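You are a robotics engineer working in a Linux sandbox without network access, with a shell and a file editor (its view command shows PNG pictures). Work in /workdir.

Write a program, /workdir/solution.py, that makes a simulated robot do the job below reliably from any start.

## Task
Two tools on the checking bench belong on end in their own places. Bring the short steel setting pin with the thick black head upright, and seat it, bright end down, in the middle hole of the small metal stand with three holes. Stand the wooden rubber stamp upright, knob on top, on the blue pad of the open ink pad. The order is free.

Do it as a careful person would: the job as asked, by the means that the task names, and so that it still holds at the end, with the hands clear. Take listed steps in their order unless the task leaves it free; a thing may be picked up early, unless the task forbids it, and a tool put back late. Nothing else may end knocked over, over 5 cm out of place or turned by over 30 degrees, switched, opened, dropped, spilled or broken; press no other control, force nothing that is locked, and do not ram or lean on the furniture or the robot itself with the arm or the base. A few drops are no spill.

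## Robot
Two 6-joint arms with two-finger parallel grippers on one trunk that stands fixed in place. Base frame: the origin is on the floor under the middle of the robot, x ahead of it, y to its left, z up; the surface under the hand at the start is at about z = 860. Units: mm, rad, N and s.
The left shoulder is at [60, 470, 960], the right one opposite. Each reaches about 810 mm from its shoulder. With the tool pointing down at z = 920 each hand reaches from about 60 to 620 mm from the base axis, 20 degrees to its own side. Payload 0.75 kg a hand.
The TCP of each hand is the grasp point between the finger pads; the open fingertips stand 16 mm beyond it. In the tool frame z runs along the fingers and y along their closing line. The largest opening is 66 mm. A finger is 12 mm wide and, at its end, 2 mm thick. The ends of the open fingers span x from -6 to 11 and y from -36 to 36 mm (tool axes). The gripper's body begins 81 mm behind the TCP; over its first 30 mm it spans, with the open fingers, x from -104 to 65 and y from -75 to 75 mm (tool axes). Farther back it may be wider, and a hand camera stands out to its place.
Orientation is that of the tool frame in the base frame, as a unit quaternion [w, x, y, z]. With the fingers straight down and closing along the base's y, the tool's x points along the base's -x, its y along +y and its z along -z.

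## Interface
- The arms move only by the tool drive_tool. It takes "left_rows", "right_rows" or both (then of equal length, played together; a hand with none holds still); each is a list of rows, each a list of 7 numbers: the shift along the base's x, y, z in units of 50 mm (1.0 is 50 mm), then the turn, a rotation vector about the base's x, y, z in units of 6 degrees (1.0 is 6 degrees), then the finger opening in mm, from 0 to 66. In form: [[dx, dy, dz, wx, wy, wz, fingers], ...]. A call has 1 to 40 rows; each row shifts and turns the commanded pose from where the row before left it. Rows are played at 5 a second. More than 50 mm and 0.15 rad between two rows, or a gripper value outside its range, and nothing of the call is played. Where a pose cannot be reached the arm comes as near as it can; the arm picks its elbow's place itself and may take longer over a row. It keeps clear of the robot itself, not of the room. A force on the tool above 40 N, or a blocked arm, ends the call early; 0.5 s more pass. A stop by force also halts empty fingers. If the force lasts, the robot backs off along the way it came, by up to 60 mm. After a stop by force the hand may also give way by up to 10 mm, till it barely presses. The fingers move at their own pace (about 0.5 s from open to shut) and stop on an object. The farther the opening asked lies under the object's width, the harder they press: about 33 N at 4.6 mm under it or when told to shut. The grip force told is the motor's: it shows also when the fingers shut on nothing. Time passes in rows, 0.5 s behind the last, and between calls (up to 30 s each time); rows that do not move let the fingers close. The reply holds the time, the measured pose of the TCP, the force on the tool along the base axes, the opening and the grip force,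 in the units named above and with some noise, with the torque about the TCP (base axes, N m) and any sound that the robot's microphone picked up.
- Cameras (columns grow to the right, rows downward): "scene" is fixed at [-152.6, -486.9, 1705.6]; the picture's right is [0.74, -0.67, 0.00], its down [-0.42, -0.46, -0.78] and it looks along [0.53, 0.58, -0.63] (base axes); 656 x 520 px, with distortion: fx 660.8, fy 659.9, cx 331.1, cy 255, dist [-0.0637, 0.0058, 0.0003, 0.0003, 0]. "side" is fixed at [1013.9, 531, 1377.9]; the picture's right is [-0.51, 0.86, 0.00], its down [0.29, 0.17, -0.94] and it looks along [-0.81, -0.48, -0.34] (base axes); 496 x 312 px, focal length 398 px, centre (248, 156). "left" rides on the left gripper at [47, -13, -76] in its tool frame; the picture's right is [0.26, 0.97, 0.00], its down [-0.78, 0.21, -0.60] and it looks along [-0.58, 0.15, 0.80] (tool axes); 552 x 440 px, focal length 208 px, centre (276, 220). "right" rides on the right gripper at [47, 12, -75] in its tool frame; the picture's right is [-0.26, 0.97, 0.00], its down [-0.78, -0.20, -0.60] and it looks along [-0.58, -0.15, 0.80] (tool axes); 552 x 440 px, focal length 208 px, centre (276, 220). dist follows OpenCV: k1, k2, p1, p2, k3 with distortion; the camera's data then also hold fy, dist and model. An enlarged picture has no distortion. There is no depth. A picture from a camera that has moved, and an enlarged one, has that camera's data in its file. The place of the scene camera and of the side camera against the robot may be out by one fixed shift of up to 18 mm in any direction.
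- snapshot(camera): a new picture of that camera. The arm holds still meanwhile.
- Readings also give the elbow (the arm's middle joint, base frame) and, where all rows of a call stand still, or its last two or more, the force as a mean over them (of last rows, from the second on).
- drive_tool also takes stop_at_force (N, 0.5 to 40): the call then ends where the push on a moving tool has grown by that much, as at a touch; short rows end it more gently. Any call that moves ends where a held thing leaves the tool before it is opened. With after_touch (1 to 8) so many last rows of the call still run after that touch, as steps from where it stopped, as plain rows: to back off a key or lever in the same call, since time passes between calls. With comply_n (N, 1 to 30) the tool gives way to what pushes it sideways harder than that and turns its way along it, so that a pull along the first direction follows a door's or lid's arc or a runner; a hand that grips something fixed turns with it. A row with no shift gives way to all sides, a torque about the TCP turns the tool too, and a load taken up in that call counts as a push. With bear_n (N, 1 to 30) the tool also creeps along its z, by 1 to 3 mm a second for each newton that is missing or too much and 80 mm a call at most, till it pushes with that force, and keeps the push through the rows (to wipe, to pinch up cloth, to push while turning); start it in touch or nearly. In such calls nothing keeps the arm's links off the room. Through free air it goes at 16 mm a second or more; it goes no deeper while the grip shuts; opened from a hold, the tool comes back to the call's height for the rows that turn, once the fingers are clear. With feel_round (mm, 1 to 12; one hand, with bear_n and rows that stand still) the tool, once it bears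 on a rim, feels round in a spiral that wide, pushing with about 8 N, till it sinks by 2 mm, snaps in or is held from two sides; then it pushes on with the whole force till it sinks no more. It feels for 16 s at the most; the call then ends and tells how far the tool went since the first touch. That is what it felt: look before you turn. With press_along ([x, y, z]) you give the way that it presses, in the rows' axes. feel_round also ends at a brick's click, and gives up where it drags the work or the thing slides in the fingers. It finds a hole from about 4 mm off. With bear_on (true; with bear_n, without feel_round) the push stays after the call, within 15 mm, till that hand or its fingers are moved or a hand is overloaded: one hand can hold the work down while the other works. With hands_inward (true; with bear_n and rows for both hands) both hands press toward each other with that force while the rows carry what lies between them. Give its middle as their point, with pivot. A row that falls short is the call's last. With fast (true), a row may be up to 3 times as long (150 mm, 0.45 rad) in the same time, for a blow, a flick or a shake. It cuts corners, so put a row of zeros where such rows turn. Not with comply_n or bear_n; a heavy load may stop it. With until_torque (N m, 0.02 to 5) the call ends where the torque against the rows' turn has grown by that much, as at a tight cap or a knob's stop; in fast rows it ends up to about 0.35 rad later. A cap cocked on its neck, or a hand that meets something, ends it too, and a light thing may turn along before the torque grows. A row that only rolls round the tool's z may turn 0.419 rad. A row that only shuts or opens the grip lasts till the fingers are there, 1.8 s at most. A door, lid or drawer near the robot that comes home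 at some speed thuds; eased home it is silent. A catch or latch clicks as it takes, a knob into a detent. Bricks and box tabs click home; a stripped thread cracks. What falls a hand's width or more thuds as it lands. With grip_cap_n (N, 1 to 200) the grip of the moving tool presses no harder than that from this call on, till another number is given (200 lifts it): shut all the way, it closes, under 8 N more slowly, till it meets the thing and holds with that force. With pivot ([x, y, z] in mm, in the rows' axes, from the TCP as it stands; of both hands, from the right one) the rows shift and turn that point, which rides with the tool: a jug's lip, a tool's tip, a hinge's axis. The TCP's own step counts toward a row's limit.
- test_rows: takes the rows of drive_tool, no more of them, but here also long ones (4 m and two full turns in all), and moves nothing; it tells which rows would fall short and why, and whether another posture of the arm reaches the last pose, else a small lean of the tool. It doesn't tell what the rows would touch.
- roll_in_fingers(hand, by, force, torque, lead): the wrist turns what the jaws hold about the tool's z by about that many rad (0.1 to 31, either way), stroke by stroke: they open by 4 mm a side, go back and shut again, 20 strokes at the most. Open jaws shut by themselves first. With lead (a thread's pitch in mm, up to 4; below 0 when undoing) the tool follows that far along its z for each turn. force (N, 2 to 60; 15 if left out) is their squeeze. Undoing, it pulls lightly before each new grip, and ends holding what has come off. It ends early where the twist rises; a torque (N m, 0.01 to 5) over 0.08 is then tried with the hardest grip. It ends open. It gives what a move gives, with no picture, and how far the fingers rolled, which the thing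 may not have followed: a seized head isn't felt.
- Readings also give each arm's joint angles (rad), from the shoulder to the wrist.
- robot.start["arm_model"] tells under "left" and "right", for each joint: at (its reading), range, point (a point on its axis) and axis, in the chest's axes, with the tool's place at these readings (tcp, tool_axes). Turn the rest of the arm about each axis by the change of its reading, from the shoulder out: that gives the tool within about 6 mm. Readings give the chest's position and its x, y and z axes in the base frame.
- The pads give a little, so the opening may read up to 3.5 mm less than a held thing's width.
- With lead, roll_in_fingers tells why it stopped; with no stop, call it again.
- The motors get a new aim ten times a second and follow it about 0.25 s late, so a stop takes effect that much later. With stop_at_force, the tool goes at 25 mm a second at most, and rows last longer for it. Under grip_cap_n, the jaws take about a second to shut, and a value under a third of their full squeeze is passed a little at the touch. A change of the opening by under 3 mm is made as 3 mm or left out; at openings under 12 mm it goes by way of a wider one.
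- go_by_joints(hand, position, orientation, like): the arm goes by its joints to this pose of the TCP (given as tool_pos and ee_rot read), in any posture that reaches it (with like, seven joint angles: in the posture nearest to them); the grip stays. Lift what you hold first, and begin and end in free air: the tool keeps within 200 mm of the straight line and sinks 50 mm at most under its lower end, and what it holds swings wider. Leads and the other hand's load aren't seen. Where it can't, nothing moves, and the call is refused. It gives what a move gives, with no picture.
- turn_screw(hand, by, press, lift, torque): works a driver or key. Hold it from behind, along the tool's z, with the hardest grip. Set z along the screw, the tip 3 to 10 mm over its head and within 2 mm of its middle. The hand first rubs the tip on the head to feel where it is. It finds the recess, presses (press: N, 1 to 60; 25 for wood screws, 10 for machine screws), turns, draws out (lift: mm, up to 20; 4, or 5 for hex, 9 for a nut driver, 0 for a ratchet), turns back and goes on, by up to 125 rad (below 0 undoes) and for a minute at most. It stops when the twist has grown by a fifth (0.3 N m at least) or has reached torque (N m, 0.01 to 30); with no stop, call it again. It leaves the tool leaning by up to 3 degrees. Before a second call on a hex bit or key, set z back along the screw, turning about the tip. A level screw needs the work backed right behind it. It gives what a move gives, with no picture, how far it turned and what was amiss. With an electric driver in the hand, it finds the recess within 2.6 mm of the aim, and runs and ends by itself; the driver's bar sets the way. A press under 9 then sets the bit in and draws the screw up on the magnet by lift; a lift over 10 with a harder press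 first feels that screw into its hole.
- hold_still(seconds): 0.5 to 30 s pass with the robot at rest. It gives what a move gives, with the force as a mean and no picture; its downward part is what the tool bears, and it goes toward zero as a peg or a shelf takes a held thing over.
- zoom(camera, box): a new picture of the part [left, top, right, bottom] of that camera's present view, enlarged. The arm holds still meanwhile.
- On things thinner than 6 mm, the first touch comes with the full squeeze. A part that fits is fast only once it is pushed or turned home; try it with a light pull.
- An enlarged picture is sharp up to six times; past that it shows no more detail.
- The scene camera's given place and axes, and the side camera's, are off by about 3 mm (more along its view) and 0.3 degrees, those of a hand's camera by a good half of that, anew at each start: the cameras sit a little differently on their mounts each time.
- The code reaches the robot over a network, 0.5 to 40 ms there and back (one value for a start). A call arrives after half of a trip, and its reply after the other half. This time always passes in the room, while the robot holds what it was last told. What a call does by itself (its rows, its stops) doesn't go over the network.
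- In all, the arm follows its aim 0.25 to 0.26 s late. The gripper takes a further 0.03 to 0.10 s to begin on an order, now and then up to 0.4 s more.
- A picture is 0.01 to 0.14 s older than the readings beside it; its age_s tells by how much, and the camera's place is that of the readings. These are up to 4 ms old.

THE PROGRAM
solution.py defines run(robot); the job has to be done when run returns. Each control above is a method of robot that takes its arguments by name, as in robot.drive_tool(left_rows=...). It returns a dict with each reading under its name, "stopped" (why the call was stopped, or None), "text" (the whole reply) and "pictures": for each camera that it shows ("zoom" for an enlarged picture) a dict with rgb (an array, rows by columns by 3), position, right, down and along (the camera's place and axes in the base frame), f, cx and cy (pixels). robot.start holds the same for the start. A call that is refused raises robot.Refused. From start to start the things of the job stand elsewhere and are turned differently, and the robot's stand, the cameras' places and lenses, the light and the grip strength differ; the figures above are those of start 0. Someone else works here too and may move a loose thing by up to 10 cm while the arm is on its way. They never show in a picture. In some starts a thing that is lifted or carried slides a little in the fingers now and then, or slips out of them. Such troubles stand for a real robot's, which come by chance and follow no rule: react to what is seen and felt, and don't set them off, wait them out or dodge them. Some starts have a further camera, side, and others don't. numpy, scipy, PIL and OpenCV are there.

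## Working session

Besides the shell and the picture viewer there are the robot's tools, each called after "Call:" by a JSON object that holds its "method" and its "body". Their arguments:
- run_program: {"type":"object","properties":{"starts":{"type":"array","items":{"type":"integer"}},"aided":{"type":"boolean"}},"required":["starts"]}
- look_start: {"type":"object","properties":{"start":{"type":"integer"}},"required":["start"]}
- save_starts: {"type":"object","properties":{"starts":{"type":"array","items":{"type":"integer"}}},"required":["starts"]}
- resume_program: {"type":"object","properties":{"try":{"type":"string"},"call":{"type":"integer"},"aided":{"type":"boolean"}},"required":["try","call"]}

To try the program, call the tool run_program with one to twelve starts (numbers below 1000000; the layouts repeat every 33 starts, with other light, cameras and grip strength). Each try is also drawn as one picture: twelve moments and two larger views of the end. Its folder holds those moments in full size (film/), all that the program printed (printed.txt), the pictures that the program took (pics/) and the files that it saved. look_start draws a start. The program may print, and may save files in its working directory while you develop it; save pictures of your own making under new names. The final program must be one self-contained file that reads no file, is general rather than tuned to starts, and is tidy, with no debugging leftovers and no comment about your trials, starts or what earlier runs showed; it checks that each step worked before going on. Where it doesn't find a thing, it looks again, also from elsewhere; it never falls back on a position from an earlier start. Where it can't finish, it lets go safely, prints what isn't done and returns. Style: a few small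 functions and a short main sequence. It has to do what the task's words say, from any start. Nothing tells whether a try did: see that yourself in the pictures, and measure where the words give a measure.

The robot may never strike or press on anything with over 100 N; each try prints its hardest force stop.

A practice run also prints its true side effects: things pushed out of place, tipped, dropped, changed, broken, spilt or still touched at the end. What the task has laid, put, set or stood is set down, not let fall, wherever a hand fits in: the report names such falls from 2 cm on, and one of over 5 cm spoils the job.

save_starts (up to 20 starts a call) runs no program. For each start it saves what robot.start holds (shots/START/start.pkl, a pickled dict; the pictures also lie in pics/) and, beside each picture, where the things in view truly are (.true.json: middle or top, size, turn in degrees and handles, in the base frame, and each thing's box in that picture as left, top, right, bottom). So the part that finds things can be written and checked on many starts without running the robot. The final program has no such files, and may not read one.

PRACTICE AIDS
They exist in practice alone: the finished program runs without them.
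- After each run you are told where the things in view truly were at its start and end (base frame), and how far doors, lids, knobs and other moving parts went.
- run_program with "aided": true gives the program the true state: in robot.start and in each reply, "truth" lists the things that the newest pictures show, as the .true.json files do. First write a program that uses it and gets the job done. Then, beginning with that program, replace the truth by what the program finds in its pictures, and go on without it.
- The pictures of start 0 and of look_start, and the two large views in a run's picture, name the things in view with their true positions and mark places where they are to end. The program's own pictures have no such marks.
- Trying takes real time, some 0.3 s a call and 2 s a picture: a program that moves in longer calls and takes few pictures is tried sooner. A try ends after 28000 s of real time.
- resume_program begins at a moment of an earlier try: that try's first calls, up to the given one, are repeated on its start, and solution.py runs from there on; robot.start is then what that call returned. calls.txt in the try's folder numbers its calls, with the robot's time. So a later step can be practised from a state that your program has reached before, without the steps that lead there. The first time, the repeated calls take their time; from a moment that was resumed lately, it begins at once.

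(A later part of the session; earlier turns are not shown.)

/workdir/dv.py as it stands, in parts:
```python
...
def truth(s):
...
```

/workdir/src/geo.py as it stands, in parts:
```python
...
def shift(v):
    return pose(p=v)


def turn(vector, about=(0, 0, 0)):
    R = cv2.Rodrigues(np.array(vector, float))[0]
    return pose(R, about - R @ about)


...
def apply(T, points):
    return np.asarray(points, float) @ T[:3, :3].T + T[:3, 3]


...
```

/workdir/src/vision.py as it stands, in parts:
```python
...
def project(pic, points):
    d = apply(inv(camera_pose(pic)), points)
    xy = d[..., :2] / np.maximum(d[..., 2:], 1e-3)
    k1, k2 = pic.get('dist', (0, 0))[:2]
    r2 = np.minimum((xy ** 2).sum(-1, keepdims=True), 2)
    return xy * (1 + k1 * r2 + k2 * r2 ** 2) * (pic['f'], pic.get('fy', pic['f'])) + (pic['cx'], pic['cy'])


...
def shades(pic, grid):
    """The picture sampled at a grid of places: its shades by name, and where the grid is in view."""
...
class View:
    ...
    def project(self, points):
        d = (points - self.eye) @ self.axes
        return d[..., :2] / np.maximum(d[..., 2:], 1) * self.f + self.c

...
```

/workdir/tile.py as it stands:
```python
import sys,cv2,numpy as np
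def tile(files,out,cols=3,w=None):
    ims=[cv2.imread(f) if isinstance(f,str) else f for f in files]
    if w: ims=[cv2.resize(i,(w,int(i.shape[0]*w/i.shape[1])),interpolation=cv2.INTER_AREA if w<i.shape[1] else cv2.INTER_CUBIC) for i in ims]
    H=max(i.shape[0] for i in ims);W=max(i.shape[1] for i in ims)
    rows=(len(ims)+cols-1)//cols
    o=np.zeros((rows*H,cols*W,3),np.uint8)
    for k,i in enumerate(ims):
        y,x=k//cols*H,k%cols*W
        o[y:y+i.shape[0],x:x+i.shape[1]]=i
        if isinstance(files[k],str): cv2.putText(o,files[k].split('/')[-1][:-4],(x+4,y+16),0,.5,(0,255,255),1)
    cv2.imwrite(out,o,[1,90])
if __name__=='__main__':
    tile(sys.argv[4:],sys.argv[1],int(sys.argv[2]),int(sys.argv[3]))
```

View /workdir/v/a.jpg

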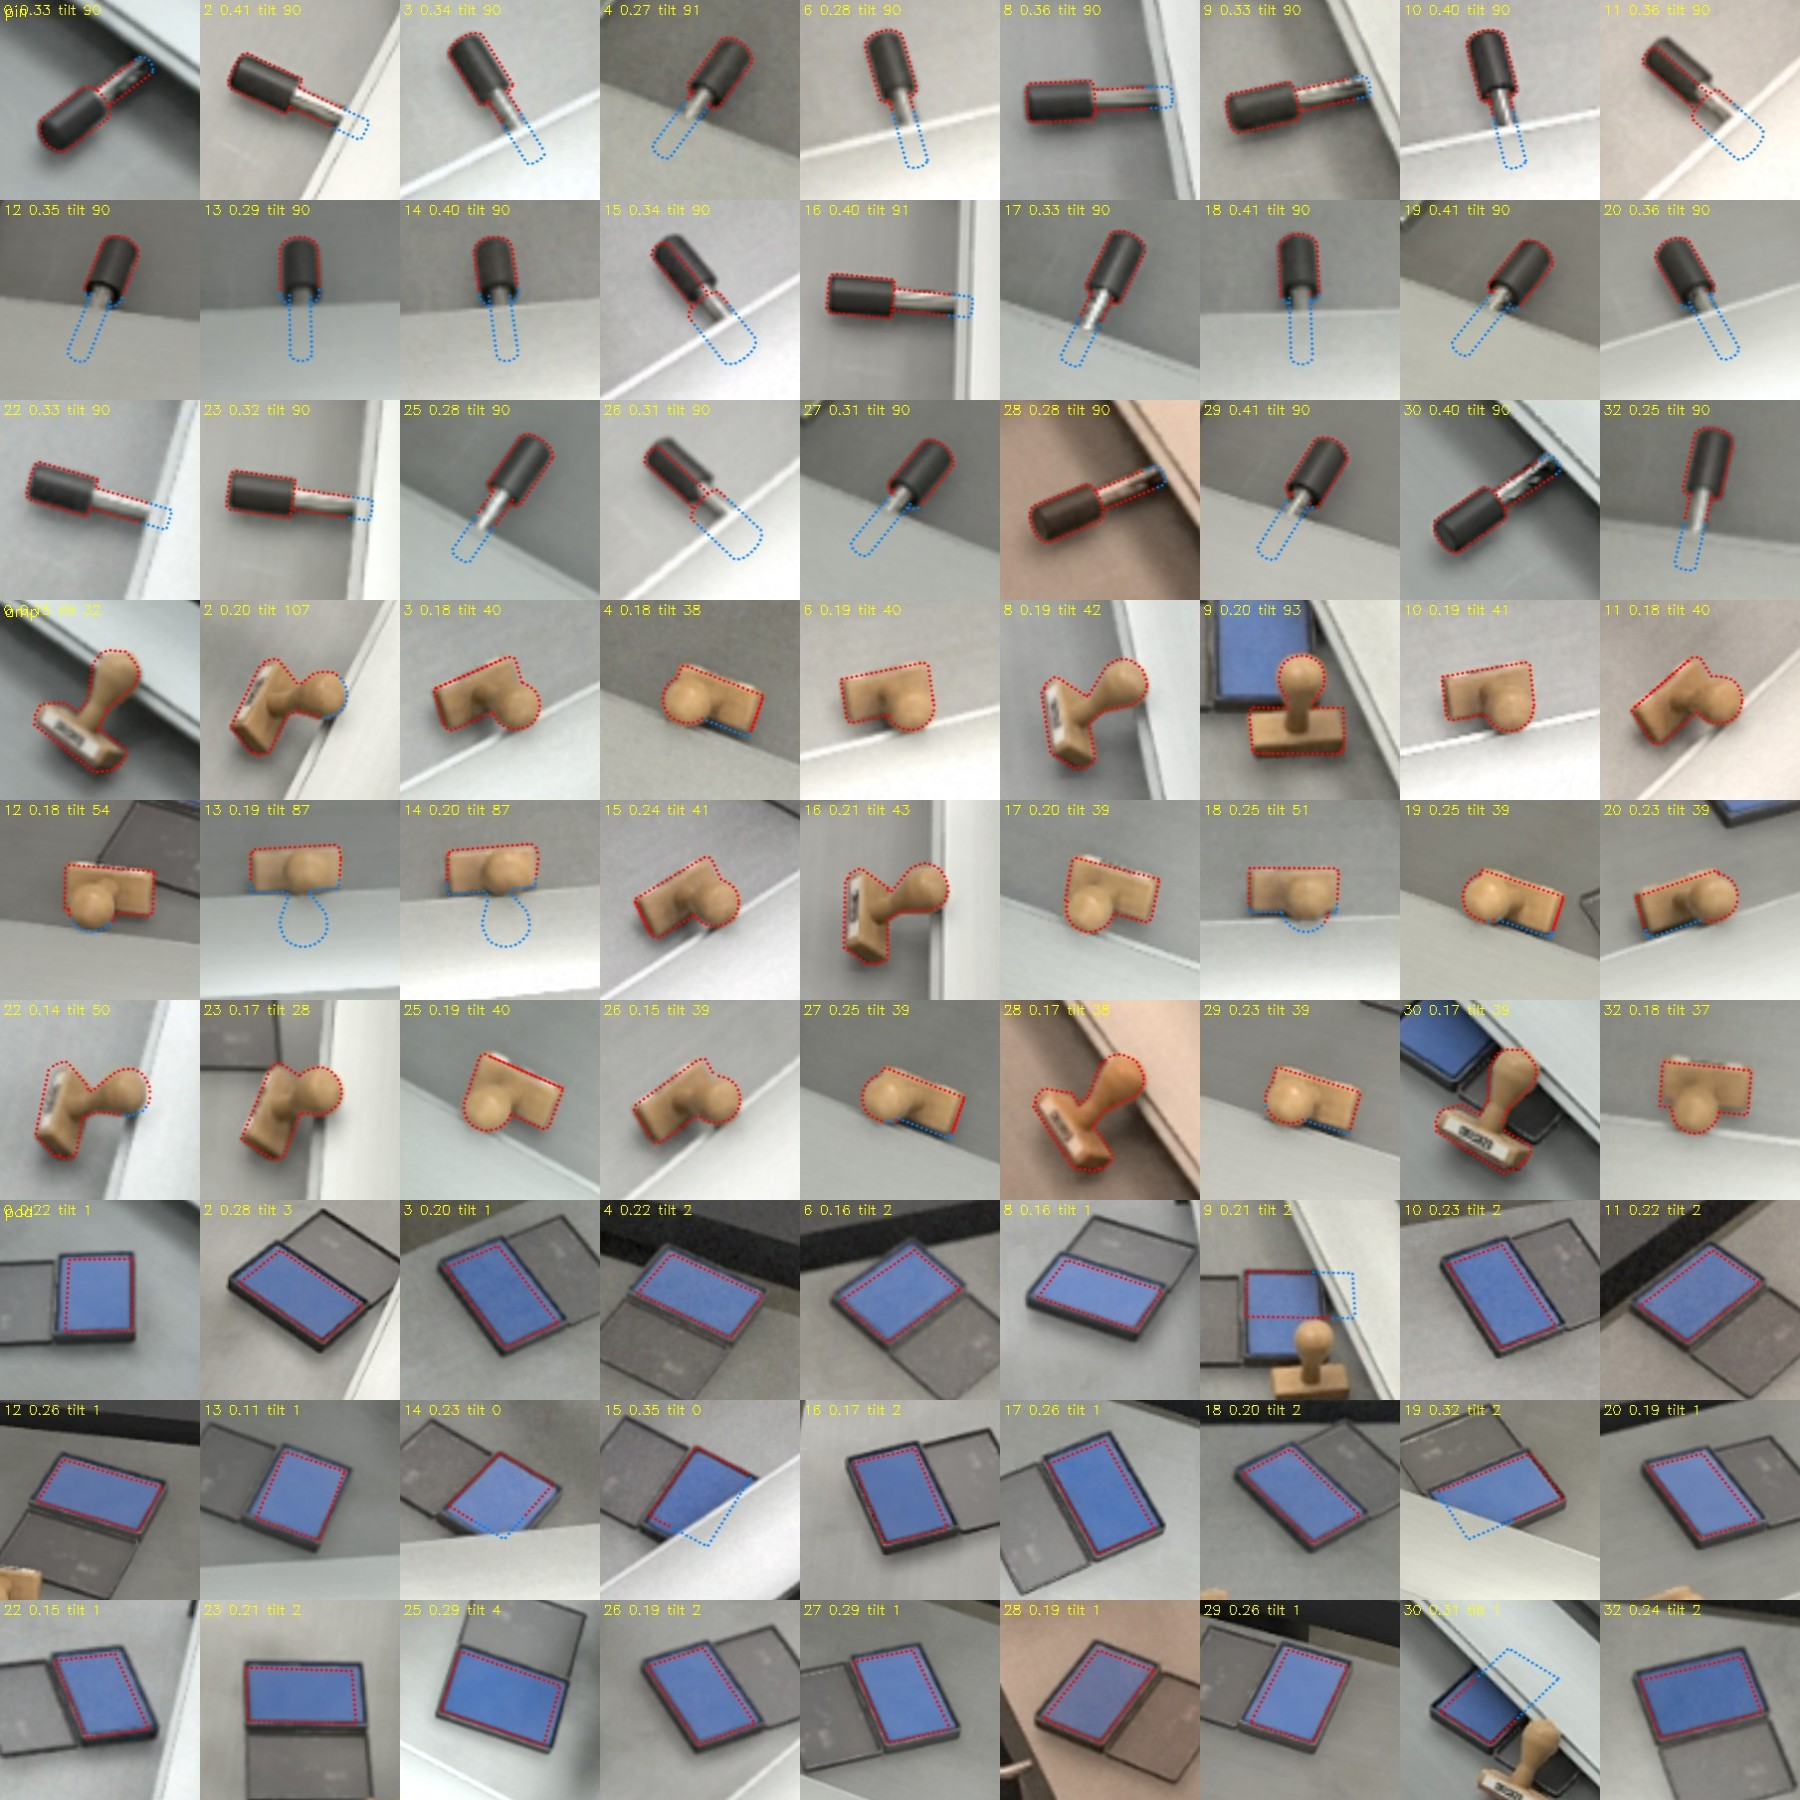

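```bash
cd /workdir && cat > t9.py <<'EOF'
from dv import *
import json
def load(p):
    c=json.load(open(p+'.json')); c['rgb']=cv2.imread(p+'.png')[...,::-1]; return c
p=load('runs/004_start0/pics/004_zoom'); tr=truth(0); print(tr['ink pad'],tr['padbox'])
T=shift([382,286,874])@turn(Z*tr['ink pad']['yaw']*DEG)
y,x=np.meshgrid(np.arange(-120,120,.25),np.arange(-80,80,.25))
g=apply(T,np.dstack([x,y,0*x])); sh,ins=shades(p,g)
m=(sh['blue']>.35).astype(np.uint8); print(np.array(cv2.minAreaRect(cv2.findNonZero(m))[1])/4)
cv2.imwrite('v/a.jpg',cv2.remap(np.ascontiguousarray(p['rgb'][...,::-1]),project(p,g).astype(np.float32),None,1))
EOF
python3 t9.py
```

```text
{'name': 'ink pad', 'top': [382.0, 286.0, 874.0], 'size': [96.0, 58.0], 'yaw': 51.0} {'name': 'ink pad', 'centre': [354.0, 309.0, 868.0], 'size': [110.0, 144.0, 16.0], 'yaw': 51.0, 'tilt': 0, 'foot_top_z': [860.0, 876.0]}
[62.01 99.66]
```

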